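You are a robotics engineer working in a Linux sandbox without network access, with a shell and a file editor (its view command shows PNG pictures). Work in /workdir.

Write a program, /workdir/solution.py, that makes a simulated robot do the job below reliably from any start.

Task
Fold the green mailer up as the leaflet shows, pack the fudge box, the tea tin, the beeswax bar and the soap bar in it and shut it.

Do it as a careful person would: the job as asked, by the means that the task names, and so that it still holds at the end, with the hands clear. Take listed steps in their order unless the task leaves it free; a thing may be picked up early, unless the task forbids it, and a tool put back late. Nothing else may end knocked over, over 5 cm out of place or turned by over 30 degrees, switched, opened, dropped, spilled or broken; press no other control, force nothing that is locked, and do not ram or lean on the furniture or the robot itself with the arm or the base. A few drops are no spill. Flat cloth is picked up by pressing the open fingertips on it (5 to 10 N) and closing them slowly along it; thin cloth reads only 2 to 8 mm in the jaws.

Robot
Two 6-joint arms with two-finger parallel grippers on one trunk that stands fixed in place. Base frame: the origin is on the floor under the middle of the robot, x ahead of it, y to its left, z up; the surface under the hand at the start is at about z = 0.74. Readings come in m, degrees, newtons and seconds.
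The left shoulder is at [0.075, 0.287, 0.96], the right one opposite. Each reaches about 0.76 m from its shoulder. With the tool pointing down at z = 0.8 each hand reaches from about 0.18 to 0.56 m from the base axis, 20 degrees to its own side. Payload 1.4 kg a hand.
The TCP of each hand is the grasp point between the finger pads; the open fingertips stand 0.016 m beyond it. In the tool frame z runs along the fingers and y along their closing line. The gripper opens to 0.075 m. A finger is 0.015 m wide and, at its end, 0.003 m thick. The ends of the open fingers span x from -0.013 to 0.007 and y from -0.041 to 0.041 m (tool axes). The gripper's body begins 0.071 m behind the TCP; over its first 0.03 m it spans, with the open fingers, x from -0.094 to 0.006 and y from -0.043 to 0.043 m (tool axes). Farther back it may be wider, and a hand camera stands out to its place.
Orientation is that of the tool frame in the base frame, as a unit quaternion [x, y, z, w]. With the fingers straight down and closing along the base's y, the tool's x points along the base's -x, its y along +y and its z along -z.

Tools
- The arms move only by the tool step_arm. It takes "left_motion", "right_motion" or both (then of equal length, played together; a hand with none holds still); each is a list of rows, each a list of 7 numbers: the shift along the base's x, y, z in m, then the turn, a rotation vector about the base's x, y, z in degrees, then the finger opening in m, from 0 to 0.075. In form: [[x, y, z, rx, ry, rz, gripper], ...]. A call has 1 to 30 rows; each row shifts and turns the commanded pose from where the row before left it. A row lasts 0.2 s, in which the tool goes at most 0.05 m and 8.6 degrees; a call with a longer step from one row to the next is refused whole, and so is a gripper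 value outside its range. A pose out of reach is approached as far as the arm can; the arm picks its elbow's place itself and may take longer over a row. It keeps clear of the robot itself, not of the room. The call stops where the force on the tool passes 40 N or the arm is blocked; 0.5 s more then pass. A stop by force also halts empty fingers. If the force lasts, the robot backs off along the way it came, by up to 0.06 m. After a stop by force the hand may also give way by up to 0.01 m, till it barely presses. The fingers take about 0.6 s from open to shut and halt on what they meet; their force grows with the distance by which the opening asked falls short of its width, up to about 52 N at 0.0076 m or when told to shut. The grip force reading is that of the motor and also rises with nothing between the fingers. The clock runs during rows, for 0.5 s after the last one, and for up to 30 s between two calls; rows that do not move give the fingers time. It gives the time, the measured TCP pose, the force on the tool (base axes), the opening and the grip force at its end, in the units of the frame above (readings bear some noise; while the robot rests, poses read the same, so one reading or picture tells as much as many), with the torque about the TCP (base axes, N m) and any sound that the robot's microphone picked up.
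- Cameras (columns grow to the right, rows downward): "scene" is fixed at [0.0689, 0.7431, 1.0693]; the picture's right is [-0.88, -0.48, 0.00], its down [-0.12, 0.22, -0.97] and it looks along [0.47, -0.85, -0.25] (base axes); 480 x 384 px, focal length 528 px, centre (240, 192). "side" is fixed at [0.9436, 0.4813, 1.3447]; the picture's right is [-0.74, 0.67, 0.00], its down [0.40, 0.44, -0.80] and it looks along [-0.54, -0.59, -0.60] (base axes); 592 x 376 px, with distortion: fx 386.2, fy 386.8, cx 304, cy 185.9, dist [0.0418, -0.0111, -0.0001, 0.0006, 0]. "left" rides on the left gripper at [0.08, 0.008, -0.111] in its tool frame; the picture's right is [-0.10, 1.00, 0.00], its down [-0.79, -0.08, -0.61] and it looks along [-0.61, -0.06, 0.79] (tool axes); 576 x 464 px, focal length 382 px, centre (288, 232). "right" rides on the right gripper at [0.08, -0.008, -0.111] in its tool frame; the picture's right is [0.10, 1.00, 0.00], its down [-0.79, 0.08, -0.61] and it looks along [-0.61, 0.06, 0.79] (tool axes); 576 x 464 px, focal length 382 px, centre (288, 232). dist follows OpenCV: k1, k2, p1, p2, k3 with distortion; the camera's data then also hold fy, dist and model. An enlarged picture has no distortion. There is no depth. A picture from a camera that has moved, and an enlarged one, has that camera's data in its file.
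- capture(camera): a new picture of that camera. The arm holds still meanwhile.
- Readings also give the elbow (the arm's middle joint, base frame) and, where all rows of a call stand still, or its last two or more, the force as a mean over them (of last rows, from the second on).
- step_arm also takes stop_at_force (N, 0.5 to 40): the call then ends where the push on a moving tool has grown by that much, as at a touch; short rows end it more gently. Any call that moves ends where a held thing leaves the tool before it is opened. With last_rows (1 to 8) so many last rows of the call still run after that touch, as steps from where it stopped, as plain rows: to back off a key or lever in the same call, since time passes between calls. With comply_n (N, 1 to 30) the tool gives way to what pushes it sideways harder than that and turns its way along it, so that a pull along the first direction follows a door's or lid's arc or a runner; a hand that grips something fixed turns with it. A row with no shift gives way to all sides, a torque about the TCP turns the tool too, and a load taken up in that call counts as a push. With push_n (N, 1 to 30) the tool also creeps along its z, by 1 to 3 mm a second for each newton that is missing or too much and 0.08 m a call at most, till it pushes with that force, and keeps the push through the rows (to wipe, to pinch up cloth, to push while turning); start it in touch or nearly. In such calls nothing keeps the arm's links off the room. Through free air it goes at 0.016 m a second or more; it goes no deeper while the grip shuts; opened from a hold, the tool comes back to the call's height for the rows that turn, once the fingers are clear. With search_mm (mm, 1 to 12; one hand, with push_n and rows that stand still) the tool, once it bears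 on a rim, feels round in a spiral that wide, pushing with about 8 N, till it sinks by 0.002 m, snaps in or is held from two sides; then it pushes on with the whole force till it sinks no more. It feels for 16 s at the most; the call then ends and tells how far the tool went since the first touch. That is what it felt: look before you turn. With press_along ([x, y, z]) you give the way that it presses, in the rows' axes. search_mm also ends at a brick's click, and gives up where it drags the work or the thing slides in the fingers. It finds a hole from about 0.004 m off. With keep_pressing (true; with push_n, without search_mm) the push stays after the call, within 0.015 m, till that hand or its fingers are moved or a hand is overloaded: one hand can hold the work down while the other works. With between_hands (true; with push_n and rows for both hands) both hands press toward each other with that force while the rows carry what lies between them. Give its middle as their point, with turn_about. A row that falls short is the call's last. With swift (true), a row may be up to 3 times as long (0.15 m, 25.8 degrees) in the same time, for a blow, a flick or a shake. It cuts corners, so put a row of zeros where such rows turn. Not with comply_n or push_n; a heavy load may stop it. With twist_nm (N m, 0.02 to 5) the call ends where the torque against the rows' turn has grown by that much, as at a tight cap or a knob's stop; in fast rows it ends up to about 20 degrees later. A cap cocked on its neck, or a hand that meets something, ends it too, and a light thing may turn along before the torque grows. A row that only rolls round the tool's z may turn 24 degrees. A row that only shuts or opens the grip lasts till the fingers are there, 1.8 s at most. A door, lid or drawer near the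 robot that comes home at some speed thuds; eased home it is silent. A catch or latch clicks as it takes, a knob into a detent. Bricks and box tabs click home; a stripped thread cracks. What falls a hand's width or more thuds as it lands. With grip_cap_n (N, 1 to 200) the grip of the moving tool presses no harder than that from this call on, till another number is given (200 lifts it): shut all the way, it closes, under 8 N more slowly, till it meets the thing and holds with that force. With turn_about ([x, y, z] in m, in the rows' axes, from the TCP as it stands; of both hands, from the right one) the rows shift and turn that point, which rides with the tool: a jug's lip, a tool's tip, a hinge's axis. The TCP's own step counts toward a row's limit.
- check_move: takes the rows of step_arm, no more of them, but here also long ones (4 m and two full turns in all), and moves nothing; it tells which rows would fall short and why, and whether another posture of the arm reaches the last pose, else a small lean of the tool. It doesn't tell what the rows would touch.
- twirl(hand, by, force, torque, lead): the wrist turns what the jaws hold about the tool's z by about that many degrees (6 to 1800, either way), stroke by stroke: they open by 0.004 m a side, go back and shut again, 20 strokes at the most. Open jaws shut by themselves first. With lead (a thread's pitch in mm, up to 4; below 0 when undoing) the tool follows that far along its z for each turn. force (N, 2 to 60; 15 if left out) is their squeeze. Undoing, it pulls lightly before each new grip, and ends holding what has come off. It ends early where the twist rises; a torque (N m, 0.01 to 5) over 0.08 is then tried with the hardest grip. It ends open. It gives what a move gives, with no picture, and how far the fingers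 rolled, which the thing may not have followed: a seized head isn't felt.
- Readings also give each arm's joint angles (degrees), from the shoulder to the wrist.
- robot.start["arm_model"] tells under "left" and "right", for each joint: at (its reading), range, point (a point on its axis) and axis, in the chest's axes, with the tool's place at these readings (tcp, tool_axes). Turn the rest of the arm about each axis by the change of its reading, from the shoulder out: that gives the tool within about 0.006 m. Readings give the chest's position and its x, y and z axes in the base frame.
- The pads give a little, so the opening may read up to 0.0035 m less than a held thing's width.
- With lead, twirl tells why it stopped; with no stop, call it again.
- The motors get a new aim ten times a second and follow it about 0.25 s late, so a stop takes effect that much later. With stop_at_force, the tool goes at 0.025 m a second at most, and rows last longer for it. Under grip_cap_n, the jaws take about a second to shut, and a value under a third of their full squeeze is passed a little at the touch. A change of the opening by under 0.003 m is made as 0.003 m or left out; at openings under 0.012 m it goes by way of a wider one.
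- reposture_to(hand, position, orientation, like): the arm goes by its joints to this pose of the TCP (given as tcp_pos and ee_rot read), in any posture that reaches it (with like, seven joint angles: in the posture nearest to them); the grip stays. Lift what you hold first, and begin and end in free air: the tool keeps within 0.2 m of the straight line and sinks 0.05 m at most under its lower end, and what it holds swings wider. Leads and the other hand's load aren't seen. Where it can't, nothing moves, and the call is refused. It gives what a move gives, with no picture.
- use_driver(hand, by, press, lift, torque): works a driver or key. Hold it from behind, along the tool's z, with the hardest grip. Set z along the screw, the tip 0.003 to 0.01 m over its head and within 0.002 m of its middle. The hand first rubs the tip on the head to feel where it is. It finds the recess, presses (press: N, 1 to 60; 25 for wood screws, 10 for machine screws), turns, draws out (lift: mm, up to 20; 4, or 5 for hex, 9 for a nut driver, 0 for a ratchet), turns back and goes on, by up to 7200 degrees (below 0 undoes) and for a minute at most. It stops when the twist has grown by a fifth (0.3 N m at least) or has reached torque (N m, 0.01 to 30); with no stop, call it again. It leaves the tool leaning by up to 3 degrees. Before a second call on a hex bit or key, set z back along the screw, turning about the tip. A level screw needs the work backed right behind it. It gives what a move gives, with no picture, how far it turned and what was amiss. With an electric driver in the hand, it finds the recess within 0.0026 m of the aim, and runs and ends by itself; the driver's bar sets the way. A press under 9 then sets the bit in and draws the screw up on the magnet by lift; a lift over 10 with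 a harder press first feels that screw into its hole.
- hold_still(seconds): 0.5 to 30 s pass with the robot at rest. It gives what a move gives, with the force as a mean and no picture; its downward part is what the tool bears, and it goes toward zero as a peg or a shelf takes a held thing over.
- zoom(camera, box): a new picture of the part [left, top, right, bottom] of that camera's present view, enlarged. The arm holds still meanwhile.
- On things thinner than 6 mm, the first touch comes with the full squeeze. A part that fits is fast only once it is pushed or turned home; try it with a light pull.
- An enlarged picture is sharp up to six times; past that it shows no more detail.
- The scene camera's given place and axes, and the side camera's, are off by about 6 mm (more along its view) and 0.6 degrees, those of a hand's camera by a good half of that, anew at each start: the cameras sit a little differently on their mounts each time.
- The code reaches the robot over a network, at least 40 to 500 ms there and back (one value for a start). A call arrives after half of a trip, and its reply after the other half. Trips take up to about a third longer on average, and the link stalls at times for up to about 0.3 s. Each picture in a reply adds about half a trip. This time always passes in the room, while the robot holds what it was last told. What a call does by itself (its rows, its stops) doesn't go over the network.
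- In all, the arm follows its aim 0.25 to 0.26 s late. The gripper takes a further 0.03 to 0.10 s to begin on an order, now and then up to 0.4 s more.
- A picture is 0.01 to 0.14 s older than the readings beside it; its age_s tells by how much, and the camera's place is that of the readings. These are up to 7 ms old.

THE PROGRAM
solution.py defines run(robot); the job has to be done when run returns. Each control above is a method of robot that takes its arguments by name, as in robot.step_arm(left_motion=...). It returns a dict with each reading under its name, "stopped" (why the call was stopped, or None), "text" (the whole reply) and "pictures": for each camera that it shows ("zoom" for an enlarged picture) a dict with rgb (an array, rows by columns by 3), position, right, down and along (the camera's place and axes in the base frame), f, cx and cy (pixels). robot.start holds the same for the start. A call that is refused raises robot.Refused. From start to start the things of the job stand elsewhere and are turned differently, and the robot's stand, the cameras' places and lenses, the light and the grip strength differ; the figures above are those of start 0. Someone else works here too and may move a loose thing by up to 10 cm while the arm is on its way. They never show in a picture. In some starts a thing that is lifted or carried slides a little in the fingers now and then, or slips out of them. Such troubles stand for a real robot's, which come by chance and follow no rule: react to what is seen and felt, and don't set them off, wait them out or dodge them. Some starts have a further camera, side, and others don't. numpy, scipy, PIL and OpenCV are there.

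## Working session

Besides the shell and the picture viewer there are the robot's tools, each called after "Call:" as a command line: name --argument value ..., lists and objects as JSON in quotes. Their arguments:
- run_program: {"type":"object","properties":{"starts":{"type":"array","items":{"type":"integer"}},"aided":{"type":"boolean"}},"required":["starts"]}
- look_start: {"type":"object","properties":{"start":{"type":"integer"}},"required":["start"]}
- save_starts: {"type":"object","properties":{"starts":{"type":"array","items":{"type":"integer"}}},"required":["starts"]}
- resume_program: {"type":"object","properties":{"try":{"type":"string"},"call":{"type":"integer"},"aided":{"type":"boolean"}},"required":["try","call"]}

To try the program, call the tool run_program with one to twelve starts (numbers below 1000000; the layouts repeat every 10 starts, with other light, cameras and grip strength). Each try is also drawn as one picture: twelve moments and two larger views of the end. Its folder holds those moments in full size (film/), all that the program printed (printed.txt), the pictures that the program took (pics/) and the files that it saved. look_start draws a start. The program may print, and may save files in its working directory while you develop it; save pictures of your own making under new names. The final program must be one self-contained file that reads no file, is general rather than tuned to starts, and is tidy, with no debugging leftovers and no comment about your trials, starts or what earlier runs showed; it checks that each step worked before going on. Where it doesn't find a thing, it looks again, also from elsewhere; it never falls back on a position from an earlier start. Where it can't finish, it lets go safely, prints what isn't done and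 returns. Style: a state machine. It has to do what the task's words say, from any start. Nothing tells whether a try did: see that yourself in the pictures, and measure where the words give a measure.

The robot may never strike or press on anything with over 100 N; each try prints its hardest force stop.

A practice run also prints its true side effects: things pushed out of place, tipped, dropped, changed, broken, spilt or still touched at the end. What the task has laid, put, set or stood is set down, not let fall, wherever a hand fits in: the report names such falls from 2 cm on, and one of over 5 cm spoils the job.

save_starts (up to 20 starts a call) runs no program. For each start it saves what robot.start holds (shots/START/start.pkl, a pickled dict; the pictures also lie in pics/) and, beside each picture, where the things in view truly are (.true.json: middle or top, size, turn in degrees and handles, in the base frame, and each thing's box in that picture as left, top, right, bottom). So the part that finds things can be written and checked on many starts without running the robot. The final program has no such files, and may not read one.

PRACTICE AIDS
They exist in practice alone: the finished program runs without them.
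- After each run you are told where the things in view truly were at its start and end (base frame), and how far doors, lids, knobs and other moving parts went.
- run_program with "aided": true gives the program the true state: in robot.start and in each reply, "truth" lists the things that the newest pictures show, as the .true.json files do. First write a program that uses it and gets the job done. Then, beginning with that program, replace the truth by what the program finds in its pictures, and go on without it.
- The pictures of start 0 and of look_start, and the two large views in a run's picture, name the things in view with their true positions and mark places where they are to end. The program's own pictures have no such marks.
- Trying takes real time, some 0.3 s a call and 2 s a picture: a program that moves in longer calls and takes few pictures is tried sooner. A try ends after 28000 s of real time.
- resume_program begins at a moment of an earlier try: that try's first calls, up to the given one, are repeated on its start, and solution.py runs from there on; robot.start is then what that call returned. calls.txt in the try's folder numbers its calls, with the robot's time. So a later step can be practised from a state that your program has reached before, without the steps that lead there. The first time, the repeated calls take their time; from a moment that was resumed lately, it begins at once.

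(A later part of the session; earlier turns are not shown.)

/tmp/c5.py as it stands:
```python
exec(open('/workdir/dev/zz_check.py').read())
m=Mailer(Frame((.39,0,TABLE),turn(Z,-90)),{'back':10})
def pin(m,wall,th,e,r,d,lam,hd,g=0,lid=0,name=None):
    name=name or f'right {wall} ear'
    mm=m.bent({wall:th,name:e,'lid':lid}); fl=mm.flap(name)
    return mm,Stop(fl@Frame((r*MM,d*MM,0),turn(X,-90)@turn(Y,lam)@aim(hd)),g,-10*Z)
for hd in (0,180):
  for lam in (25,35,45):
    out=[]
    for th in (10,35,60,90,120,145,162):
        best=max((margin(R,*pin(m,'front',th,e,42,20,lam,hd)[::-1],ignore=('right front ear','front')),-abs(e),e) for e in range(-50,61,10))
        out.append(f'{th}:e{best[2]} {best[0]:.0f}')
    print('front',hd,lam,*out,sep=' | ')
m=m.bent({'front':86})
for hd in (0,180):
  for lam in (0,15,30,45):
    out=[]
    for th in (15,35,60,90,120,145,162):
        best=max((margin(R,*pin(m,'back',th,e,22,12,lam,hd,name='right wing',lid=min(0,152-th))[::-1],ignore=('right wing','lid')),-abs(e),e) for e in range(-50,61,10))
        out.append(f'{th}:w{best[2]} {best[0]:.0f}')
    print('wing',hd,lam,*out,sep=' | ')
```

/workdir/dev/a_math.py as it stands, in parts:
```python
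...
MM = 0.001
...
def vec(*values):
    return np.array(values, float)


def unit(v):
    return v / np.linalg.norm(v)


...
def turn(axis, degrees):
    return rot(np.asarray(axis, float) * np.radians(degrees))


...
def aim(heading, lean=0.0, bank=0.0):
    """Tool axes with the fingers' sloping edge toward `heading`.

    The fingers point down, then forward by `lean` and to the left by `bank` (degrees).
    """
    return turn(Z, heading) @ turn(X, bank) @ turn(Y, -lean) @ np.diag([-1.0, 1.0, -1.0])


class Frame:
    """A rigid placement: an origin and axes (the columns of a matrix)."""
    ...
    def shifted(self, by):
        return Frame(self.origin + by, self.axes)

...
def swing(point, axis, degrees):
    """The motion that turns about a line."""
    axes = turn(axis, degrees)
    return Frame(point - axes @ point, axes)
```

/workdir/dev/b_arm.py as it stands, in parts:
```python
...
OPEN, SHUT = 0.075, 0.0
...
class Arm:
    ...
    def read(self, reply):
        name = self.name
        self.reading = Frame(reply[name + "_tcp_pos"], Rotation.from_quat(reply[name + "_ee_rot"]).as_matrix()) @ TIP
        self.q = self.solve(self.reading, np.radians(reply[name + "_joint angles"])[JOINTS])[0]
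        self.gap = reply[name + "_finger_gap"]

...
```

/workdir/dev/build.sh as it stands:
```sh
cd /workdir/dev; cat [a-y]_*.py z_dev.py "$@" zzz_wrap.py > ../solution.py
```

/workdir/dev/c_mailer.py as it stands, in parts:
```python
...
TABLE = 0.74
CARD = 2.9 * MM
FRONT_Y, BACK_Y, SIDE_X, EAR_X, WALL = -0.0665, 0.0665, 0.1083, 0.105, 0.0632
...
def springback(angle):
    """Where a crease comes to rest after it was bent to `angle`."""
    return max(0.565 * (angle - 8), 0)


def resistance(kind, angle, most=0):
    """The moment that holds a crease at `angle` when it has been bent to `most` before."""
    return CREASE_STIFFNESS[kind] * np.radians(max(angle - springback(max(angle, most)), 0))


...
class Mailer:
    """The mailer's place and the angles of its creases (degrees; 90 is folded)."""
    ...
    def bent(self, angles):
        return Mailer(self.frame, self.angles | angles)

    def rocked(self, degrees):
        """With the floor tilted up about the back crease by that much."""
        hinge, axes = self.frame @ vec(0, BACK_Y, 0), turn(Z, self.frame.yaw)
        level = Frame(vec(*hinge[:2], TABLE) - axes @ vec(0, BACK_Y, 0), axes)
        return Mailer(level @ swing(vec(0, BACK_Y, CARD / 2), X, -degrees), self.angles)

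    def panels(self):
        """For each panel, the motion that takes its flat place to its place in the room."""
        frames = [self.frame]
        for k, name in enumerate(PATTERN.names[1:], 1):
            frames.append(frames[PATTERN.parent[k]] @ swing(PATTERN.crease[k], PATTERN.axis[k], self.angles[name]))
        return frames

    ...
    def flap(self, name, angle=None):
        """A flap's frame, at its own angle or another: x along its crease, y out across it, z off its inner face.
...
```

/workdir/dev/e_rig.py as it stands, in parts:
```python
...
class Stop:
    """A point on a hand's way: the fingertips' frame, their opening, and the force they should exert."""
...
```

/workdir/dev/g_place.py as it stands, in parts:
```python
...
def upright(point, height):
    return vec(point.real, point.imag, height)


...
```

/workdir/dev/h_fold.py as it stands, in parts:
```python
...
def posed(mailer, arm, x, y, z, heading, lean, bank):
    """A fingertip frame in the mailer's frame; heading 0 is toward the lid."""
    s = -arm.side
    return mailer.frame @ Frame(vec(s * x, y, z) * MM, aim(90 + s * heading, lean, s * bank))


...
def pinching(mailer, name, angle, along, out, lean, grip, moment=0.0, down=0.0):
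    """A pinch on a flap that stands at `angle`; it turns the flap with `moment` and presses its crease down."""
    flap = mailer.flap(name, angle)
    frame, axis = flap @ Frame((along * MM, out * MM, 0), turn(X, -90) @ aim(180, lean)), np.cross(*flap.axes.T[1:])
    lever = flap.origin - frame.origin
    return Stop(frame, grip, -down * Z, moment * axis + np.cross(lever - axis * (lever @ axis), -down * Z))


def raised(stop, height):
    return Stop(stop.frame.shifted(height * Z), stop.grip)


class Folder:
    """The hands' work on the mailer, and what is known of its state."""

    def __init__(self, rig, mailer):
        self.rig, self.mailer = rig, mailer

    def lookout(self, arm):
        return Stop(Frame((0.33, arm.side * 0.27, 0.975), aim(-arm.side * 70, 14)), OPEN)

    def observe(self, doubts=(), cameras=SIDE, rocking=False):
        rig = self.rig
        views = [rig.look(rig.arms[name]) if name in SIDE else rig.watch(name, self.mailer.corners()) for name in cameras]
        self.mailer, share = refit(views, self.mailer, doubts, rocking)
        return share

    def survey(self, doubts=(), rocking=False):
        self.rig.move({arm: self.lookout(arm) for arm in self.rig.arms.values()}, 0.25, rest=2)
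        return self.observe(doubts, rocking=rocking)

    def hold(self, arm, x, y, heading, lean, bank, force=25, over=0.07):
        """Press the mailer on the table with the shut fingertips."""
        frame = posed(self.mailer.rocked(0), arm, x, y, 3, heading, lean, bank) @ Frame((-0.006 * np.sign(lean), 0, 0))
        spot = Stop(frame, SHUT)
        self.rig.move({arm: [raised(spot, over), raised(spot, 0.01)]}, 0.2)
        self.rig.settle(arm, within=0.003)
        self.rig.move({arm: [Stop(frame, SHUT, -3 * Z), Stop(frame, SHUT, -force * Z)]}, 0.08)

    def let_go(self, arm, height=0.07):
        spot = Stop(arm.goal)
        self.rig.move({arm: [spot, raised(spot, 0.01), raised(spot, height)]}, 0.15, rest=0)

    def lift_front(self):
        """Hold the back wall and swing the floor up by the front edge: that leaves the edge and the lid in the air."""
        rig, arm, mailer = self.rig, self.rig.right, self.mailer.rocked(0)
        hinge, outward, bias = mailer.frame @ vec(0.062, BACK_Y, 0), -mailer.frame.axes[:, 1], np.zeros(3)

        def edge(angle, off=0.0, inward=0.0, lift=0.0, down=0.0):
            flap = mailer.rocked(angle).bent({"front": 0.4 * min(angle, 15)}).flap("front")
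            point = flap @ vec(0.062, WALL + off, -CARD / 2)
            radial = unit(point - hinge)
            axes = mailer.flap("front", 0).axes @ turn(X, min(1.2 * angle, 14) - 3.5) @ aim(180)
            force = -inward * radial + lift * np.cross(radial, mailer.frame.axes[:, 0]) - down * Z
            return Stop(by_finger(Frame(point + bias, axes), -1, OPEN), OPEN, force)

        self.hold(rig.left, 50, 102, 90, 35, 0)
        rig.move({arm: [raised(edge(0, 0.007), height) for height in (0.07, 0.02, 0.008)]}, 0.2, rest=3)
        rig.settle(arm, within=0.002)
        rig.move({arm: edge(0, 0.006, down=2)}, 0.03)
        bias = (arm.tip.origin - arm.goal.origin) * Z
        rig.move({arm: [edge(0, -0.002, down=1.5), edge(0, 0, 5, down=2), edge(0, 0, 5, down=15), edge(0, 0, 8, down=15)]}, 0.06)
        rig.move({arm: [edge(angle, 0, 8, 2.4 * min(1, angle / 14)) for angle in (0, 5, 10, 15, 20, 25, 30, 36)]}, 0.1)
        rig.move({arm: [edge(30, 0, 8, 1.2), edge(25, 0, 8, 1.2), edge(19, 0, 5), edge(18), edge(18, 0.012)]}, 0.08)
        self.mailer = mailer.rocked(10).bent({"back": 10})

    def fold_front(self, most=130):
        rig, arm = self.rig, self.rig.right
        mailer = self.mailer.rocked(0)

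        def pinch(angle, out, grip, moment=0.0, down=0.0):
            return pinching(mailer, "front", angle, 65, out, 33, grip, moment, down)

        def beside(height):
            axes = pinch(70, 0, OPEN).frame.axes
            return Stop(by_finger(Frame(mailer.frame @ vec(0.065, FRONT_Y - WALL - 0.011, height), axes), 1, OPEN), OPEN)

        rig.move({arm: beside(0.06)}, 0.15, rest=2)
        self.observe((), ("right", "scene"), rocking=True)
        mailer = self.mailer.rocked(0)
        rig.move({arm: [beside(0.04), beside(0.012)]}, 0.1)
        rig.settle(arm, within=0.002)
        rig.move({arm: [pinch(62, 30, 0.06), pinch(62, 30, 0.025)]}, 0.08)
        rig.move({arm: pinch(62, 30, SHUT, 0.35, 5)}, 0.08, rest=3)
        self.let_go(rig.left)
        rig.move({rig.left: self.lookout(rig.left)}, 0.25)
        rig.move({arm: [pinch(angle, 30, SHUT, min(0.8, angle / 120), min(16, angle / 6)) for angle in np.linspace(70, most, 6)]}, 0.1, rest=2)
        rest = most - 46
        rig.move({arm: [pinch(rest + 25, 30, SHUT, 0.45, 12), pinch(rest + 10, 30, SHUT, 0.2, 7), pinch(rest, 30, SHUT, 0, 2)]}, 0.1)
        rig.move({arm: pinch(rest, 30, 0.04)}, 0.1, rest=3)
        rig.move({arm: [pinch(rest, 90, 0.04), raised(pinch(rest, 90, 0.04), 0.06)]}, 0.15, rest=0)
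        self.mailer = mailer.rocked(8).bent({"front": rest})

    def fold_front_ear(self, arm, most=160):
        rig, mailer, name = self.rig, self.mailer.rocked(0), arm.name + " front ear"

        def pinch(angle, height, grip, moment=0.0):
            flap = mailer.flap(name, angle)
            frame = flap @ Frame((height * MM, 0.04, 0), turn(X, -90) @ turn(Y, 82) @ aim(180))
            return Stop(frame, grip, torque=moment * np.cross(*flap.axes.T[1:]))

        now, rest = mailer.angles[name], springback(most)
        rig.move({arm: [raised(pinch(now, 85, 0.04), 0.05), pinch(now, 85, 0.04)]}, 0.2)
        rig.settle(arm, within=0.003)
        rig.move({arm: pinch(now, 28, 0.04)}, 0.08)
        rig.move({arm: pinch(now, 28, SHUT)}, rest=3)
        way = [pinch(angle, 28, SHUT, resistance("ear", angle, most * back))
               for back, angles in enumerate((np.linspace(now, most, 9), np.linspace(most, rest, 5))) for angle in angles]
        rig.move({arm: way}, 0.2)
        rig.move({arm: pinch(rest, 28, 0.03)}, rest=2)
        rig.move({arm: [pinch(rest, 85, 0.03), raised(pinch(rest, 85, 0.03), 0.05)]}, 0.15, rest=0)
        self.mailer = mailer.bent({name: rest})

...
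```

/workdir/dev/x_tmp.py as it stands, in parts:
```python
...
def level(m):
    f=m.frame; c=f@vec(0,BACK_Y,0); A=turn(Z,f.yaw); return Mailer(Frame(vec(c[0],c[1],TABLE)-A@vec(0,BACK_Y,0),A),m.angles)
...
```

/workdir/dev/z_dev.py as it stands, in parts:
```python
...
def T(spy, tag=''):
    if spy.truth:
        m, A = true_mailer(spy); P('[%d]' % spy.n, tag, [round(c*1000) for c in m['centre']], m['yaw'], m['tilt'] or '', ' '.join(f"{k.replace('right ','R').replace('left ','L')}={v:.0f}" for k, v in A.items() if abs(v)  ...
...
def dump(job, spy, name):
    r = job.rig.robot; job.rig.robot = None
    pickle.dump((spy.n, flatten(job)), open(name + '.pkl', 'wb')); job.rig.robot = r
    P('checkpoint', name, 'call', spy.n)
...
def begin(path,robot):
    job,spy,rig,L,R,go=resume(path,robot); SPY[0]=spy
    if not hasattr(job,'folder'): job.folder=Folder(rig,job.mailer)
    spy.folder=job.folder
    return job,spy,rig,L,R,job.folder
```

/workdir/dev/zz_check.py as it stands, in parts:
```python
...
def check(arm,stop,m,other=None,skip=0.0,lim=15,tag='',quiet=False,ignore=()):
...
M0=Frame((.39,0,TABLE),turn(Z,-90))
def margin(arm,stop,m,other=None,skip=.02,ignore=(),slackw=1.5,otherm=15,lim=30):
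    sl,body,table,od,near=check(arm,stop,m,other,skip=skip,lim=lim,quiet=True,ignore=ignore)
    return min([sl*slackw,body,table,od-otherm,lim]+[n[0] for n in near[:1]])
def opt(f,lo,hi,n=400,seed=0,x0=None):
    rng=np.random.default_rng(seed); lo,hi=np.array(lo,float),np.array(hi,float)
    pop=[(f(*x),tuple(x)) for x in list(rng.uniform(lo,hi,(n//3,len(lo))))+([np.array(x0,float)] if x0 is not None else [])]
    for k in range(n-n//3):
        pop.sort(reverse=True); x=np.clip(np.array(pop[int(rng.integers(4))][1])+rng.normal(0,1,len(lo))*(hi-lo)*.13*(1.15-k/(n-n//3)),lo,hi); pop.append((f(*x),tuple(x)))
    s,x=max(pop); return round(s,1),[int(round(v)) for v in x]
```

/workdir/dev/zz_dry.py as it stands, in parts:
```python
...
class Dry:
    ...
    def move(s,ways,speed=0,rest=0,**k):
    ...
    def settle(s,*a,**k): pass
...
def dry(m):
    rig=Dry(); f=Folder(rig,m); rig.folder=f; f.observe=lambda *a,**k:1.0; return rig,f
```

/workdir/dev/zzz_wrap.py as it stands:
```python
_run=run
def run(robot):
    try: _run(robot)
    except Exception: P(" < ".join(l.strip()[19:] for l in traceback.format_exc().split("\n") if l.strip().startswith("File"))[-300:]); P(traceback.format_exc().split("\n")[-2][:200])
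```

View /workdir/start0/pics/000_side.png

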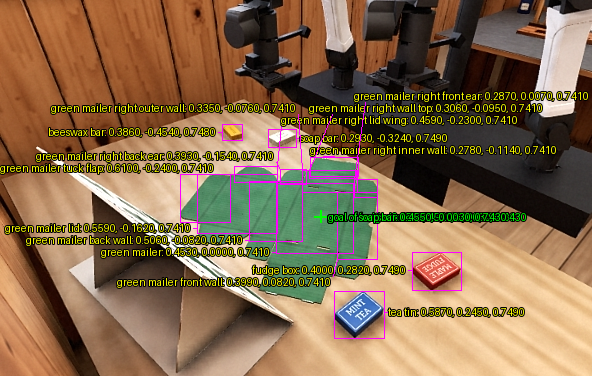

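```bash
cd /workdir/dev; nproc; cat > /tmp/c7.py <<'EOF'
exec(open('/tmp/c5.py').read().split('for hd in')[0])
m=m.bent({'front':65})
for hd in (0,180):
  for lam in (10,25,38,50,65):
    out=[]
    for th in (35,50,65,90,120,145,162):
        best=max((margin(R,*pin(m,'back',th,e,42,22,lam,hd)[::-1],ignore=('right back ear','back')),-abs(e),e) for e in range(-70,71,10))
        out.append(f'{th}:e{best[2]} {best[0]:.0f}')
    print('back',hd,lam,*out,sep=' | ')
m=m.bent({'back':86})
for hd in (0,):
  for lam in (15,25,38):
    out=[]
    for th in (50,65,90,120,145,162):
        best=max((margin(R,*pin(m,'front',th,e,42,22,lam,hd)[::-1],ignore=('right front ear','front')),-abs(e),e) for e in range(-70,71,10))
        out.append(f'{th}:e{best[2]} {best[0]:.0f}')
    print('front',hd,lam,*out,sep=' | ')
EOF
time python3 /tmp/c7.py
```

```text
2
back | 0 | 10 | 35:e60 30 | 50:e50 28 | 65:e50 1 | 90:e0 -43 | 120:e0 -49 | 145:e0 -44 | 162:e0 -147
back | 0 | 25 | 35:e70 25 | 50:e70 25 | 65:e60 18 | 90:e0 -7 | 120:e-10 -3 | 145:e-10 2 | 162:e-10 -10
back | 0 | 38 | 35:e70 5 | 50:e70 5 | 65:e70 5 | 90:e70 0 | 120:e0 -1 | 145:e-10 -1 | 162:e-20 -1
back | 0 | 50 | 35:e70 -125 | 50:e40 -1 | 65:e10 -1 | 90:e0 -1 | 120:e0 -1 | 145:e0 -1 | 162:e-30 -1
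back | 0 | 65 | 35:e70 -194 | 50:e70 -140 | 65:e20 -1 | 90:e0 -1 | 120:e0 -1 | 145:e0 -1 | 162:e-40 -9
back | 180 | 10 | 35:e10 -134 | 50:e10 -131 | 65:e10 -131 | 90:e0 -38 | 120:e-20 -37 | 145:e-50 21 | 162:e-50 30
back | 180 | 25 | 35:e10 -28 | 50:e10 -26 | 65:e10 -22 | 90:e0 -12 | 120:e-40 12 | 145:e-40 30 | 162:e-40 30
back | 180 | 38 | 35:e10 -172 | 50:e20 -103 | 65:e10 2 | 90:e-20 13 | 120:e-40 25 | 145:e-60 30 | 162:e-60 30
back | 180 | 50 | 35:e40 -222 | 50:e10 1 | 65:e0 4 | 90:e-20 5 | 120:e-60 16 | 145:e-60 16 | 162:e-60 16
back | 180 | 65 | 35:e30 -270 | 50:e40 -212 | 65:e0 -1 | 90:e0 -1 | 120:e0 -1 | 145:e0 -1 | 162:e-30 -1
front | 0 | 15 | 50:e10 -21 | 65:e10 -27 | 90:e0 -32 | 120:e-30 2 | 145:e-30 30 | 162:e-40 11
front | 0 | 25 | 50:e20 8 | 65:e20 5 | 90:e0 -7 | 120:e-30 27 | 145:e-70 28 | 162:e-20 -1
front | 0 | 38 | 50:e40 3 | 65:e20 29 | 90:e0 28 | 120:e-30 30 | 145:e-50 4 | 162:e-20 -1
real	0m15.252s
user	0m14.708s
sys	0m0.227s
```

```bash
cd /workdir/dev; cat > /tmp/c8.py <<'EOF'
exec(open('/tmp/c5.py').read().split('for hd in')[0])
m=m.bent({'front':86})
def path(wall,hd,lam,r,d,es,ths):
    return [pin(m if wall=='back' else m.bent({'back':10}),wall,th,e,r,d,lam,hd,lid=min(0,152-th) if wall=='back' else 0) for th,e in zip(ths,es)]
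def score(wall,hd,ths,lam,r,d,*es):
    return min(margin(R,st,mm,ignore=(f'right {wall} ear',wall),skip=.012) for mm,st in path(wall,hd,lam,r,d,es,ths))
for wall,hd,ths in (('back',180,(65,90,120,145,162)),('back',180,(78,90,120,145,162)),('front',0,(60,90,120,145,162))):
    s,x=opt(lambda *a:score(wall,hd,ths,*a),[15,30,20,-20,-30,-45,-45,-45],[55,48,45,45,20,0,0,0],n=500,x0=[38,42,25,10,-10,-30,-40,-40])
    print(wall,hd,s,x)
    for (mm,st),th in zip(path(wall,hd,x[0],x[1],x[2],x[3:],ths),ths):
        check(R,st,mm,ignore=(f'right {wall} ear',wall),tag=th,skip=.012,lim=25); print('     ',np.degrees(st.q).round())
print(np.degrees(R.range).T)
EOF
time python3 /tmp/c8.py
```

```text
back 180 24 [48, 48, 45, 9, -15, -27, -35, -39]
65         slack    15 body  225 table   27 other   99  23:right wing/cam
      [ -0.  58.  79.  61.  49. 102.]
90         slack    25 body  227 table   40 other   99  24:right wing/cam
      [ 0. 59. 75. 59. 50. 70.]
120        slack    52 body  190 table   50 other   99 
      [  2.  42. 103.  26.  54.  59.]
145        slack    46 body  105 table   68 other   99 
      [  5.  29. 128.  -8.  59.  52.]
162        slack    30 body   57 table   51 other   99  23:right wing/cam
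      [  8.  28. 144. -37.  64.  49.]
back 180 27 [46, 48, 45, 6, -4, -44, -35, -41]
78         slack    21 body  209 table   28 other   99 
      [-1. 51. 94. 43. 46. 97.]
90         slack    35 body  226 table   36 other   99 
      [-1. 51. 93. 41. 46. 83.]
120        slack    31 body  211 table   71 other   99 
      [ 6. 50. 81. 50. 60. 44.]
145        slack    48 body  109 table   65 other   99 
      [  5.  31. 126.  -5.  57.  51.]
162        slack    32 body   61 table   55 other   99 
      [  8.  27. 141. -31.  64.  46.]
front 0 20.9 [36, 44, 36, 20, 2, -39, -12, -44]
60         slack    14 body   21 table   43 other   99 
      [  12.   11.  152.   -2.   43. -104.]
90         slack    34 body   91 table   24 other   99 
      [  8.  21. 137.  14.  36. -80.]
120        slack    35 body   35 table   72 other   99 
      [ 15.  16. 138.   5.  55. -18.]
145        slack    19 body  144 table   25 other   99  22:right inner/rail
      [  6.  58.  85.  69.  34. -62.]
162        slack    26 body  143 table   44 other   99 
      [ 11.  54.  84.  62.  50. -18.]
[[-148.  -88.    2.  -88.    2. -118.]
 [ 173.  118.  175.   88.  178.  118.]]
real	0m51.116s
user	0m49.850s
sys	0m0.052s
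```

```bash
cd /workdir/dev; cat > /tmp/c9.py <<'EOF'
exec(open('/tmp/c5.py').read().split('for hd in')[0])
def tipped(m,t):
    return Mailer(m.frame@swing(vec(0,FRONT_Y,CARD/2),X,t),m.angles)
def path(wall,hd,lam,r,d,es,ths):
    out=[]
    for (t,th),e in zip(ths,es):
        mm=tipped(m.bent({'front':86,'right front ear':0}),t) if wall=='back' else m.bent({'back':18})
        out.append(pin(mm,wall,th,e,r,d,lam,hd,lid=min(0,152-th) if wall=='back' else 0))
    return out
def score(wall,hd,ths,lam,r,d,*es):
    return min(margin(R,st,mm,ignore=(f'right {wall} ear',wall),skip=.012) for mm,st in path(wall,hd,lam,r,d,es,ths))-0.02*np.abs(np.diff(es,2)).sum()
for wall,hd,ths in (('back',180,((45,16),(25,55),(0,95),(0,120),(0,145),(0,162))),('front',0,((0,58),(0,75),(0,95),(0,120),(0,145),(0,162)))):
    s,x=opt(lambda *a:score(wall,hd,ths,*a),[15,30,18,-30,-30,-30,-45,-45,-45],[55,42,34,45,30,3,0,0,0],n=600,x0=[42,42,30,10,0,-10,-25,-35,-40])
    print(wall,hd,s,x)
    for (mm,st),th in zip(path(wall,hd,x[0],x[1],x[2],x[3:],ths),ths):
        check(R,st,mm,ignore=(f'right {wall} ear',wall),tag=th,skip=.012,lim=25); print('     ',np.degrees(st.q).round())
EOF
time python3 /tmp/c9.py
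```

```text
back 180 19.5 [41, 42, 34, 9, -7, -17, -22, -25, -35]
(45, 16)   slack    14 body  188 table   99 other   99  22:right wing/cam 23:right inner/finger
      [ -0.  42.  91.  66.  42. 103.]
(25, 55)   slack    23 body  235 table   64 other   99  21:right inner/finger 21:right wing/cam
      [-1. 54. 79. 65. 42. 79.]
(0, 95)    slack    26 body  221 table   19 other   99  23:right wing/cam
      [ 0. 61. 76. 56. 44. 66.]
(0, 120)   slack    44 body  192 table   23 other   99  24:right wing/cam
      [  1.  46. 103.  23.  46.  60.]
(0, 145)   slack    46 body  114 table   28 other   99  24:right wing/cam
      [  2.  38. 127. -16.  48.  57.]
(0, 162)   slack    36 body   73 table   38 other   99  20:right wing/cam
      [  6.  34. 138. -33.  55.  48.]
front 0 18.1 [39, 36, 26, 27, 8, -2, -13, -21, -45]
(0, 58)    slack    13 body   19 table   54 other   99 
      [  18.   12.  150.   -1.   50. -105.]
(0, 75)    slack    25 body   47 table   24 other   99 
      [ 13.  16. 149.  -5.  43. -83.]
(0, 95)    slack    38 body   93 table   23 other   99 
      [ 11.  22. 136.  10.  40. -69.]
(0, 120)   slack    37 body  117 table   30 other   99 
      [ 10.  34. 118.  31.  39. -54.]
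(0, 145)   slack    31 body  130 table   33 other   99 
      [  9.  52.  93.  57.  39. -46.]
(0, 162)   slack    24 body  143 table   32 other   99  21:right back ear/rail
      [ 13.  57.  82.  64.  51. -18.]
real	0m53.009s
user	0m49.042s
sys	0m0.203s
```

```bash
cd /workdir/dev; python3 - <<'EOF'
s=open('h_fold.py').read()
s=s.replace('''def raised(stop, height):
    return Stop(stop.frame.shifted(height * Z), stop.grip)
''','''def raised(stop, height):
    return Stop(stop.frame.shifted(height * Z), stop.grip)


def withdrawn(stop, length):
    return Stop(stop.frame @ Frame((0, 0, -length)), stop.grip)


def loaded(frame, grip, force, moments):
    """A stop that exerts `force`, and the least torque with which each of the flaps' creases gets its moment."""
    axes = np.array([np.cross(*flap.axes.T[1:]) for flap, _ in moments])
    missing = [moment - axis @ np.cross(frame.origin - flap.origin, force) for axis, (flap, moment) in zip(axes, moments)]
    return Stop(frame, grip, force, np.linalg.lstsq(axes, missing, rcond=None)[0])


# How an ear is pinched to overfold its wall: the place on it, the tool's slant and heading, the ear's angle by the wall's.
EAR_GRIPS = {"front": ((37, 25), 39, 0, ([58, 75, 95, 120, 145, 162], [27, 10, -2, -13, -26, -42])),
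             "back": ((40, 30), 41, 180, ([60, 80, 95, 120, 145, 162], [9, -7, -17, -22, -27, -37]))}


def ear_pinch(mailer, arm, wall, grip, moment=0.0, down=0.0):
    (up, out), slant, heading, bends = EAR_GRIPS[wall]
    name, side = f"{arm.name} {wall} ear", mailer.flap(wall)
    bend = np.interp(np.degrees(np.arctan2(side.axes[2, 1], -side.axes[2, 2]) * -1 + np.pi), *bends)
    ear = mailer.flap(name, bend)
    frame = ear @ Frame((up * MM, out * MM, 0), turn(X, -90) @ turn(Y, slant) @ aim(heading))
    inward = -mailer.flap(wall, 0).axes[:, 1] * (X + Y)
    push = min(0.25 * down, moment / (up * MM)) * inward - down * Z
    stop = loaded(frame, grip, push, [(side, moment), (ear, np.sign(bend) * resistance("ear", abs(bend)) * (down > 0))])
    stop.mailer = mailer.bent({name: bend})
    return stop
''')
s=s.replace('''    def fold_front_ear(''','''    def take_ears(self, wall, *arms):
        rig, mailer = self.rig, self.mailer
        spots = {}
        for arm in arms:
            frame = ear_pinch(mailer, arm, wall, OPEN).frame
            ear = mailer.flap(f"{arm.name} {wall} ear")
            spots[arm] = Stop(frame.shifted(ear.axes[:, 2] * (ear.axes[:, 2] @ (ear.origin - frame.origin))), 0.05)
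        rig.move({arm: [raised(withdrawn(spot, 0.05), 0.03), withdrawn(spot, 0.045)] for arm, spot in spots.items()}, 0.2, rest=2)
        rig.settle(*arms, within=0.003)
        rig.move(spots, 0.08)
        rig.move({arm: ear_pinch(mailer, arm, wall, SHUT) for arm in arms}, 0.05, rest=4)

    def overfold(self, wall, most=162):
        rig, mailer = self.rig, self.mailer.rocked(0)
        now, rest = mailer.angles[wall], springback(most)

        def pinch(arm, angle, before, firm=1.0):
            down = np.interp(angle, [60, 90, 120, 162], [5, 10, 14, 15]) * firm
            return ear_pinch(mailer.bent({wall: angle}), arm, wall, SHUT, resistance(wall, angle, before) / 2, down)

        for angles in ([75, 90, 105, 120], [135, 145], [154], [most]):
            rig.move({arm: [pinch(arm, angle, now / 0.565 + 8) for angle in angles] for arm in rig.arms.values()}, 0.1, rest=2)
        rig.move({arm: [pinch(arm, angle, most) for angle in (150, 135, 120, 105)] + [pinch(arm, rest, most, 0.3)] for arm in rig.arms.values()}, 0.1, rest=2)
        self.mailer = mailer.bent({wall: rest})

    def drop_ears(self, *arms):
        spots = {arm: Stop(arm.goal, 0.04) for arm in arms}
        self.rig.move(spots, 0.05, rest=3)
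        self.rig.move({arm: [withdrawn(spot, 0.05), raised(withdrawn(spot, 0.06), 0.04)] for arm, spot in spots.items()}, 0.1, rest=0)

    def fold_front_ear(''')
open('h_fold.py','w').write(s)
EOF
python3 - <<'EOF'
import re
s=open('/workdir/dev/h_fold.py').read()
s=s.replace("bend = np.interp(np.degrees(np.arctan2(side.axes[2, 1], -side.axes[2, 2]) * -1 + np.pi), *bends)","bend = np.interp(np.degrees(np.arctan2(side.axes[2, 1], side.axes[2, 2])), *bends)")
open('/workdir/dev/h_fold.py','w').write(s)
EOF
cat > e6.py <<'EOF'
def test(f):
    rig=f.rig; L,R=rig.left,rig.right
    f.observe(('front',),rocking=True)
    f.take_ears('front',L,R)
    f.overfold('front')
    f.drop_ears(L,R)
    f.survey(('front','left front ear','right front ear'),rocking=True)
def run(robot):
    job,spy,rig,L,R,f=begin('042*/f',robot); test(f); dump(job,spy,'f')
EOF
cat > /tmp/c2.py <<'EOF'
exec(open('/workdir/dev/zz_dry.py').read()); exec(open('/workdir/dev/e6.py').read())
rig,f=dry(Mailer(M0,{'front':65,'back':10}).rocked(8)); test(f)
EOF
python3 /tmp/c2.py; cat /workdir/log
```

```text
take_ears:146 l
take_ears:146 r
take_ears:148 l
take_ears:148 r
take_ears:149 l [0]-1:left front ear/finger
take_ears:149 r [0]-1:right front ear/finger
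overfold:160 l [0]-1:left front ear/finger [1]-1:left front ear/finger [2]-1:left front ear/finger [3]-1:left front ear/finger
overfold:160 r [0]-1:right front ear/finger [1]-1:right front ear/finger [2]-1:right front ear/finger [3]-1:right front ear/finger
overfold:160 l [0]-1:left front ear/finger [1]-1:left front ear/finger
overfold:160 r [0]-1:right front ear/finger [1]-1:right front ear/finger
overfold:160 l [0]-1:left front ear/finger
overfold:160 r [0]-1:right front ear/finger
overfold:160 l [0]-1:left front ear/finger
overfold:160 r [0]-1:right front ear/finger
overfold:161 l [0]-1:left front ear/finger [1]-1:left front ear/finger [2]-1:left front ear/finger [3]-1:left front ear/finger [4]-1:left front ear/finger
overfold:161 r [0]-1:right front ear/finger [1]-1:right front ear/finger [2]-1:right front ear/finger [3]-1:right front ear/finger [4]-1:right front ear/finger
drop_ears:166 l
drop_ears:166 r
drop_ears:167 l
drop_ears:167 r
survey:74 l
survey:74 r
#!/bin/sh
d=$(ls -d /workdir/runs/* | tail -1); echo $d; cat $d/log.txt
```

```bash
cd /workdir/dev; sh build.sh e6.py
```

```text
(no output)
```

Call:
resume_program --try "042_start0" --call 130 --aided true

```text
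start 0: the program ran to its end; ended at 298 s after 16 calls; force stops 0; side effects: none; picture: runs/049_start0/film.png
truly, at the start (base frame, m): green mailer middle [0.453, 0.0, 0.741], turned -147.0 degrees; fudge box middle [0.4, 0.282, 0.749], turned -10.0 degrees; green mailer inside top [0.455, -0.003, 0.743], turned -147.0 degrees; tea tin middle [0.587, 0.245, 0.749], turned 179.0 degrees; beeswax bar middle [0.386, -0.454, 0.748], turned -100.0 degrees; soap bar middle [0.293, -0.324, 0.749], turned 179.0 degrees; green mailer right back ear middle [0.393, -0.154, 0.741], turned to 0.0 degrees (shut 90.0, open 0.0); green mailer right lid wing middle [0.459, -0.23, 0.741], turned to 0.0 degrees (shut 90.0, open 0.0); green mailer right inner wall middle [0.278, -0.114, 0.741], turned to 0.0 degrees (shut 90.0, open 0.0); green mailer right wall top middle [0.306, -0.095, 0.741], turned to 0.0 degrees (shut 90.0, open 0.0); green mailer right front ear middle [0.287, 0.007, 0.741], turned to -0.0 degrees (shut 90.0, open 0.0); green mailer right outer wall middle [0.335, -0.076, 0.741], turned to 0.0 degrees (shut 90.0, open 0.0); green mailer front wall middle [0.399, 0.082, 0.741], turned to 0.0 degrees (shut 90.0, open 0.0); green mailer back wall middle [0.506, -0.082, 0.741], turned to -0.0 degrees (shut 90.0, open 0.0); green mailer lid middle [0.559, -0.162, 0.741], turned to 0.0 degrees (shut 90.0, open 0.0); green mailer tuck flap middle [0.61, -0.24, 0.741], turned to -0.0 degrees (shut 90.0, open 0.0)
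truly, at the end (base frame, m): green mailer middle [0.39, -0.037, 0.753], turned -88.0 degrees; fudge box middle [0.4, 0.282, 0.749], turned -10.0 degrees; green mailer inside top [0.395, -0.037, 0.754], turned -88.0 degrees; tea tin middle [0.587, 0.245, 0.749], turned 179.0 degrees; beeswax bar middle [0.386, -0.454, 0.748], turned -100.0 degrees; soap bar middle [0.289, -0.339, 0.749], turned 159.0 degrees; green mailer right front ear middle [0.33, -0.175, 0.794], turned to -8.0 degrees (shut 90.0, open 0.0); green mailer right inner wall middle [0.399, -0.246, 0.754], turned to 0.2 degrees (shut 90.0, open 0.0); green mailer right wall top middle [0.398, -0.212, 0.753], turned to 0.4 degrees (shut 90.0, open 0.0); green mailer left inner wall middle [0.382, 0.172, 0.753], turned to -0.2 degrees (shut 90.0, open 0.0); green mailer left front ear middle [0.32, 0.094, 0.794], turned to -5.3 degrees (shut 90.0, open 0.0); green mailer right outer wall middle [0.396, -0.177, 0.753], turned to 0.5 degrees (shut 90.0, open 0.0); green mailer left wall top middle [0.383, 0.137, 0.753], turned to -0.3 degrees (shut 90.0, open 0.0); green mailer left outer wall middle [0.385, 0.103, 0.753], turned to 0.3 degrees (shut 90.0, open 0.0); green mailer front wall middle [0.328, -0.04, 0.795], turned to 86.5 degrees (shut 90.0, open 0.0); green mailer right back ear middle [0.492, -0.168, 0.743], turned to 1.2 degrees (shut 90.0, open 0.0)
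truly, parts that move: green mailer right back ear turns from 90 (shut) to 0 (open) degrees: 0 at the start, 0 to 1.3 on the way, 1.2 at the end; green mailer right lid wing turns from 90 (shut) to 0 (open) degrees: 0 at the start, 0 to 0 on the way, 0 at the end; green mailer right inner wall turns from 90 (shut) to 0 (open) degrees: 0 at the start, 0 to 0.2 on the way, 0.2 at the end; green mailer right wall top turns from 90 (shut) to 0 (open) degrees: 0 at the start, 0 to 0.4 on the way, 0.4 at the end; green mailer right front ear turns from 90 (shut) to 0 (open) degrees: -0 at the start, -42.1 to 10.6 on the way, -8 at the end; green mailer right outer wall turns from 90 (shut) to 0 (open) degrees: 0 at the start, 0 to 0.7 on the way, 0.5 at the end; green mailer front wall turns from 90 (shut) to 0 (open) degrees: 0 at the start, 0 to 153.8 on the way, 86.5 at the end; green mailer back wall turns from 90 (shut) to 0 (open) degrees: -0 at the start, -0 to -0 on the way, -0 at the end
```

```bash
/workdir/log | cut -c1-300
```

```text
/workdir/runs/049_start0
see [387.2 -34.4 752.2] -88.9 tilt 9.2 sh 0.70 front=65(65) back=10 0.5s
[133] l at [-167.2  -75.5   86. ] miss [-2.7  0.4 -2.5] r0 g50.4 ; r at [164.1 -74.6  88.4] miss [ 0.   1.5 -0.7] r0 g50.0 [385, -38, 752] -89.0 9 front=65
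[135] l at [-130.4  -75.1   59.1] miss [-0.4 -0.6 -0.5] r0 g50.4 ; r at [130.3 -74.   58.9] miss [ 0.5  0.7 -1.2] r0 g50.0 [385, -38, 752] -89.0 9 front=65
[136] l at [-131.1  -71.5   60.3] miss [-1.1 -1.3 -0.5] r1 g2.1 ; r at [129.  -70.8  60.5] miss [-0.7 -0.6 -0.8] r0 g2.1 [385, -38, 753] -89.0 9 Lfront ear=11 Rfront ear=11 front=65
[137] l at [-129.2  -53.9   36.4] miss [ 0.4 -1.   0.1] r1 g2.1 P [  0.6   3.4 -14.2] ; r at [129.1 -54.4  37.1] miss [-0.6 -1.5  0.9] r1 g2.1 P [ -0.3   3.8 -14.2] [386, -38, 742] -89.0  Lfront ear=-14 Rfront ear=-12 front=121
[138] l at [-127.2  -44.    32. ] miss [ 0.5 -1.6  0.3] r1 g2.3 P [  0.6   3.8 -14.8] ; r at [127.3 -46.4  34.1] miss [-0.5 -4.   2.5] r1 g2.3 P [ -0.    4.  -14.7] [386, -38, 741] -89.0  Lfront ear=-26 Rfront ear=-25
[139] l at [-125.   -30.4   32.9] miss [0.8 8.9 2.4] r3 g2.1 P [  1.4   1.9 -15.9] ; r at [125.1 -32.7  35.1] miss [-0.7  6.7  4.7] r2 g2.1 P [ -0.7   2.1 -16.4] [400, -39, 741] -89.0  Lfront ear=-34 Rfront ear=-33 front=150
[140] l at [-122.9  -30.5   33.9] miss [0.9 5.8 5.1] r4 g2.5 P [  2.7   2.  -16.3] ; r at [123.5 -32.9  36.5] miss [-0.3  3.4  7.8] r3 g2.5 P [ -2.5   2.5 -17.4] [400, -39, 741] -89.0  Lfront ear=-42 Rfront ear=-42 front=154
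[141] l at [-128.4  -67.4   38.2] miss [ 1.9 -0.1 -0.2] r1 g2.1 P [-0.7 -0.3 -1.4] ; r at [130.5 -60.6  38.3] miss [ 0.2  6.7 -0.1] r2 g2.1 P [-0.6 -1.  -1.7] [389, -37, 742] -88.0  Lfront ear=4 front=87
[142] l at [-128.8  -68.2   39.6] miss [ 1.6 -0.8  1.3] r1 g40.1 ; r at [129.3 -66.   39.1] miss [-1.   1.5  0.7] r1 g40.1 [390, -37, 753] -88.0 10 Lfront ear=-5 Rfront ear=-8 front=86
[143] l at [-177.1  -67.6  117.6] miss [-0.3 -0.6  1.4] r0 g40.1 ; r at [175.2 -65.7 117.9] miss [-1.6  1.4  1.7] r1 g40.1 [390, -37, 753] -88.0 10 Rfront ear=-8 Lfront ear=-5 front=86
[144] l at [-307.5  -51.3  235.1] miss [-2.1 -0.8  0.1] r0 g75.0 ; r at [234.2 -60.6 234.2] miss [-0.3  0.4 -0.8] r0 g75.0 [390, -37, 753] -88.0 10 Rfront ear=-8 Lfront ear=-5 front=86
see [392.9 -32.2 752.4] -87.5 tilt 9.5 sh 0.54 front=85(86) back=9 Lfront ear=-5(-5) Rfront ear=-2(-8) 1.2s
checkpoint f call 146
```

```bash
cd /workdir/dev; cat > /tmp/c9.py <<'EOF'
exec(open('/tmp/c5.py').read().split('for hd in')[0])
def tipped(m,t):
    return Mailer(m.frame@swing(vec(0,FRONT_Y,CARD/2),X,t),m.angles)
for x0 in (.39,.41):
  m=Mailer(Frame((x0,0,TABLE),turn(Z,-90)),{'back':10})
  for t in (28,35,42,50,58):
    best=max((margin(R,*pin(tipped(m,t),'front',86,e,37,25,39,0)[::-1],ignore=('right front ear','front'),skip=.012),e) for e in range(10,91,10))
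    mm,st=pin(tipped(m,t),'front',86,best[1],37,25,39,0); check(R,st,mm,ignore=('right front ear','front'),tag=f'{x0} {t} e{best[1]}',skip=.012,lim=25); print('     ',np.degrees(st.q).round())
m=Mailer(M0)
H=Stop(posed(m,L,50,102,3,90,35,0),0,-20*Z)
for a in (20,40,50,60,70):
  for fr in (62,45):
    mm=m.rocked(a).bent({'back':a,'front':fr}); st=pinching(mm,'front',fr,65,30,33,0); check(R,st,mm,H,ignore=('front',),tag=f'{a} {fr}',lim=25); check(L,H,mm,skip=.03,lim=25,tag='   L')
EOF
time python3 /tmp/c9.py
```

```text
0.39 28 e30 slack    10 body   21 table   59 other   99 
      [  18.   12.  148.    3.   50. -108.]
0.39 35 e40 slack     2 body   13 table   73 other   99 
      [  22.   10.  148.    5.   57. -116.]
0.39 42 e40 slack     3 body   -5 table   68 other   99 
      [  25.    8.  156.   -7.   60. -115.]
0.39 50 e40 slack     5 body  -17 table   61 other   99 
      [  28.    8.  164.  -24.   65. -113.]
0.39 58 e50 slack     0 body  -17 table   62 other   99 
      [  35.    8.  166.  -25.   76. -118.]
0.41 28 e20 slack    19 body   30 table   43 other   99 
      [ 16.  15. 151. -10.  48. -99.]
0.41 35 e30 slack     9 body   22 table   62 other   99 
      [  19.   13.  151.   -7.   53. -109.]
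0.41 42 e30 slack    10 body    5 table   56 other   99 
      [  21.   13.  158.  -21.   56. -108.]
0.41 50 e40 slack     2 body   -4 table   61 other   99 
      [  25.   11.  160.  -21.   64. -116.]
0.41 58 e40 slack     3 body  -17 table   54 other   99 
      [  29.   16.  167.  -41.   68. -115.]
20 62      slack    43 body  100 table  109 other  101 railend/railend 11:right front ear/finger
   L       slack    31 body  207 table   34 other   99  21:back/finger
20 45      slack    26 body   62 table   97 other  134 railend/railend 11:right front ear/finger
   L       slack    31 body  207 table   34 other   99  21:back/finger
40 62      slack    40 body  177 table  146 other   90 railend/railend 11:right front ear/finger
   L       slack    31 body  207 table   34 other   99  21:back/finger
40 45      slack    55 body  144 table  151 other  105 fing/railend 11:right front ear/finger
   L       slack    31 body  207 table   34 other   99  21:back/finger
50 62      slack    20 body  212 table  155 other   86 fing/railend 11:right front ear/finger
   L       slack    31 body  207 table   34 other   99  21:back/finger 24:floor/rail
50 45      slack    44 body  186 table  167 other   93 fing/railend 11:right front ear/finger
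   L       slack    31 body  207 table   34 other   99  21:back/finger 24:floor/rail
60 62      slack   -78 body  242 table  160 other   68 fing/railend 11:right front ear/finger
   L       slack    31 body  207 table   34 other   99  15:floor/rail 18:left outer/rail 21:back/finger 25:left inner/cam
60 45      slack    24 body  228 table  174 other   84 fing/railend 11:right front ear/finger
   L       slack    31 body  207 table   34 other   99  15:floor/rail 18:left outer/rail 21:back/finger 25:left inner/cam
70 62      slack  -189 body  232 table  158 other   44 fing/railend 11:right front ear/finger
   L       slack    31 body  207 table   34 other   99  5:floor/rail 8:left front ear/wrist 9:front/rail 9:left outer/rail 20:left inner/cam 21:back/finger
70 45      slack    -2 body  257 table  176 other   80 fing/railend 11:right front ear/finger
   L       slack    31 body  207 table   34 other   99  5:floor/rail 9:left outer/rail 14:left front ear/l4 19:front/rail 20:left inner/cam 21:back/finger
real	0m1.675s
user	0m1.713s
sys	0m0.076s
```

```bash
cd /workdir/dev; python3 - <<'EOF'
s=open('c_mailer.py').read()
if 'def tipped' not in s:
    s=s.replace('''    def panels(self):''','''    def tipped(self, degrees):
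        """With the floor tilted up about the front crease by that much."""
        return Mailer(self.frame @ swing(vec(0, FRONT_Y, CARD / 2), X, degrees), self.angles)

    def panels(self):''')
open('c_mailer.py','w').write(s)
s=open('h_fold.py').read()
a=s.index('EAR_GRIPS = '); b=s.index('class Folder:')
s=s[:a]+'''EAR_GRIPS = {"front": ((37, 25), 39, 0, ([52, 75, 95, 120, 145, 162], [30, 10, -2, -13, -26, -42])),
             "back": ((40, 30), 41, 180, ([60, 80, 95, 120, 145, 162], [9, -7, -17, -22, -27, -37]))}


def ear_pinch(mailer, arm, wall, grip, moment=0.0, down=0.0):
    (up, out), slant, heading, bends = EAR_GRIPS[wall]
    name, side = f"{arm.name} {wall} ear", mailer.flap(wall)
    angle = np.degrees(np.arctan2(side.axes[2, 1], side.axes[2, 2]))
    bend = np.interp(angle, *bends)
    ear = mailer.flap(name, bend)
    frame = ear @ Frame((up * MM, out * MM, 0), turn(X, -90) @ turn(Y, slant) @ aim(heading))
    inward = -unit(mailer.flap(wall, 0).axes[:, 1] * (X + Y))
    push = min(down * np.interp(angle, [110, 135], [0.2, 0]), moment / (up * MM)) * inward - down * Z
    stop = loaded(frame, grip, push, [(side, moment), (ear, np.sign(bend) * resistance("ear", abs(bend)) * (down > 0))])
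    stop.mailer = mailer.bent({name: bend})
    return stop


'''+s[b:]
a=s.index('    def overfold('); b=s.index('    def drop_ears(')
s=s[:a]+'''    def overfold(self, wall, start, most=164):
        """With both ears pinched: fold a wall nearly flat, so that it springs back to upright."""
        rig, mailer = self.rig, self.level
        before, rest = mailer.angles[wall] / 0.565 + 8, springback(most)

        def pinch(arm, angle, before, tilt=0, firm=1.0):
            moment = resistance(wall, angle, before) / 2
            down = moment / (2 * BACK_Y) if tilt else np.interp(angle, [60, 90, 120, 162], [5, 10, 14, 15]) * firm
            return ear_pinch(mailer.tipped(tilt).bent({wall: angle}), arm, wall, SHUT, moment, down)

        for way in (start + [(0, 105), (0, 120)], [(0, 135), (0, 145)], [(0, 154)], [(0, most)]):
            rig.move({arm: [pinch(arm, angle, before, tilt) for tilt, angle in way] for arm in rig.arms.values()}, 0.1, rest=2)
        rig.move({arm: [pinch(arm, angle, most) for angle in (150, 135, 120, 105)] + [pinch(arm, rest, most, firm=0.3)]
                  for arm in rig.arms.values()}, 0.1, rest=2)
        self.mailer = mailer.bent({wall: rest})

    def raise_front(self):
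        rig = self.rig
        self.level = self.mailer.rocked(0)
        self.take_ears("front", rig.left, rig.right)
        self.overfold("front", [(0, 75), (0, 90)])

    def raise_back(self, tilt=32):
        """Tip the box forward by a front ear till the back ears can be pinched, and overfold the back wall by them."""
        rig, self.level = self.rig, self.mailer
        self.drop_ears(rig.left)
        rig.move({rig.right: [ear_pinch(self.level.tipped(share * tilt), rig.right, "front", SHUT) for share in (0.3, 0.6, 1)]}, 0.1)
        self.mailer = self.level.tipped(tilt)
        rig.move({rig.left: self.lookout(rig.left)}, 0.2)
        self.take_ears("back", rig.left)
        self.drop_ears(rig.right)
        rig.move({rig.right: self.lookout(rig.right)}, 0.2)
        self.take_ears("back", rig.right)
        self.overfold("back", [(20, 50), (10, 68), (2, 82), (0, 92)])
        self.drop_ears(rig.left, rig.right)

'''+s[b:]
s=s.replace('''        rig.move({arm: pinch(62, 30, SHUT, 0.35, 5)}, 0.08, rest=3)
        self.let_go(rig.left)
        rig.move({rig.left: self.lookout(rig.left)}, 0.25)
''','''        rig.move({arm: pinch(62, 30, SHUT, 0.35, 5)}, 0.08, rest=3)
        rig.move({arm: [lifted(20, 55), lifted(35, 48), lifted(48), lifted(lift)]}, 0.1, rest=2)
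        rig.move({arm: [lifted(45, most=lift), lifted(springback(lift), most=lift)]}, 0.1)
        self.let_go(rig.left)
        rig.move({rig.left: self.lookout(rig.left)}, 0.25)
        rig.move({arm: [lifted(12, 52, lift), pinch(62, 30, SHUT, 0.35, 5)]}, 0.1)
''')
s=s.replace('''        def beside(height):''','''        def lifted(tilt, angle=45, most=0):
            state, moment = mailer.rocked(tilt), resistance("front", angle, 62)
            force = state.frame.axes @ vec(0, 3 * (not most), (resistance("back", tilt, most) - moment) / (2 * BACK_Y))
            return loaded(pinching(state, "front", angle, 65, 30, 33, SHUT).frame, SHUT, force, [(state.flap("front"), moment)])

        def beside(height):''')
s=s.replace('def fold_front(self, most=130):','def fold_front(self, lift=62, most=130):')
s=s.replace('self.mailer = mailer.rocked(8).bent({"front": rest})','self.mailer = mailer.bent({"front": rest, "back": springback(lift) - 3})')
s=s.replace('self.hold(rig.left, 50, 102, 90, 35, 0)','self.hold(rig.left, 50, 109, 90, 35, 0)').replace('force=25, over','force=20, over')
open('h_fold.py','w').write(s)
EOF
cat > e6.py <<'EOF'
def test(f,ck=lambda n:0):
    rig=f.rig; L,R=rig.left,rig.right
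    f.lift_front(); f.fold_front()
    f.survey(('front','back'),rocking=True); ck('f')
    f.raise_front(); ck('g')
    f.raise_back()
    f.survey(('front','back','lid','left front ear','right front ear','left back ear','right back ear')); ck('b')
def run(robot):
    job,spy,rig,L,R,f=begin('020*/cal',robot); test(f,lambda n:dump(job,spy,n))
EOF
cat > /tmp/c2.py <<'EOF'
exec(open('/workdir/dev/zz_dry.py').read()); exec(open('/workdir/dev/e6.py').read())
rig,f=dry(Mailer(M0)); test(f)
EOF
python3 /tmp/c2.py | sed 's/\[[0-9]*\]-1:\(left\|right\) \(front\|back\) ear\/finger//g' | awk 'NF>2' | cut -c1-260
```

```text
hold:84 l [0]10:back/finger [1]10:back/finger
lift_front:108 r [0]9:front/finger [1]9:front/finger [2]9:front/finger [3]9:front/finger
lift_front:109 r other 33@7 [0]9:front/finger
lift_front:110 r other 35@0
fold_front:132 r body 19@1
fold_front:134 r body 25@0 [0]-1:front/finger [1]-1:front/finger
fold_front:135 r body 13@0 [0]2:front/finger
let_go:88 l [0]10:back/finger
fold_front:140 r body 13@1 [1]2:front/finger
fold_front:141 r body 8@0 [0]5:front/finger [1]9:front/finger [4]9:floor/finger [5]5:floor/finger
fold_front:143 r [2]9:front/finger
fold_front:144 r [0]4:front/finger
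overfold:171 l ,7:left back ear/rail
overfold:171 r ,7:right back ear/rail
raise_back:186 r slack 14@2   
take_ears:155 l slack -328@1 table -110@1
take_ears:157 l slack 14@0
take_ears:158 l slack 14@0 
drop_ears:198 r slack 14@0 
drop_ears:199 r slack 0@1
take_ears:155 r slack -328@1 table -110@1
take_ears:157 r slack 14@0
take_ears:158 r slack 14@0 
overfold:171 l table 14@2      
overfold:171 r table 14@2      
overfold:172 l table 15@4     
overfold:172 r table 15@4     
drop_ears:198 l table 15@0 [0]5:left back ear/finger
drop_ears:198 r table 15@0 [0]5:right back ear/finger
drop_ears:199 l slack 10@1
drop_ears:199 r slack 10@1
survey:75 l slack -71@0
survey:75 r slack -71@0
```

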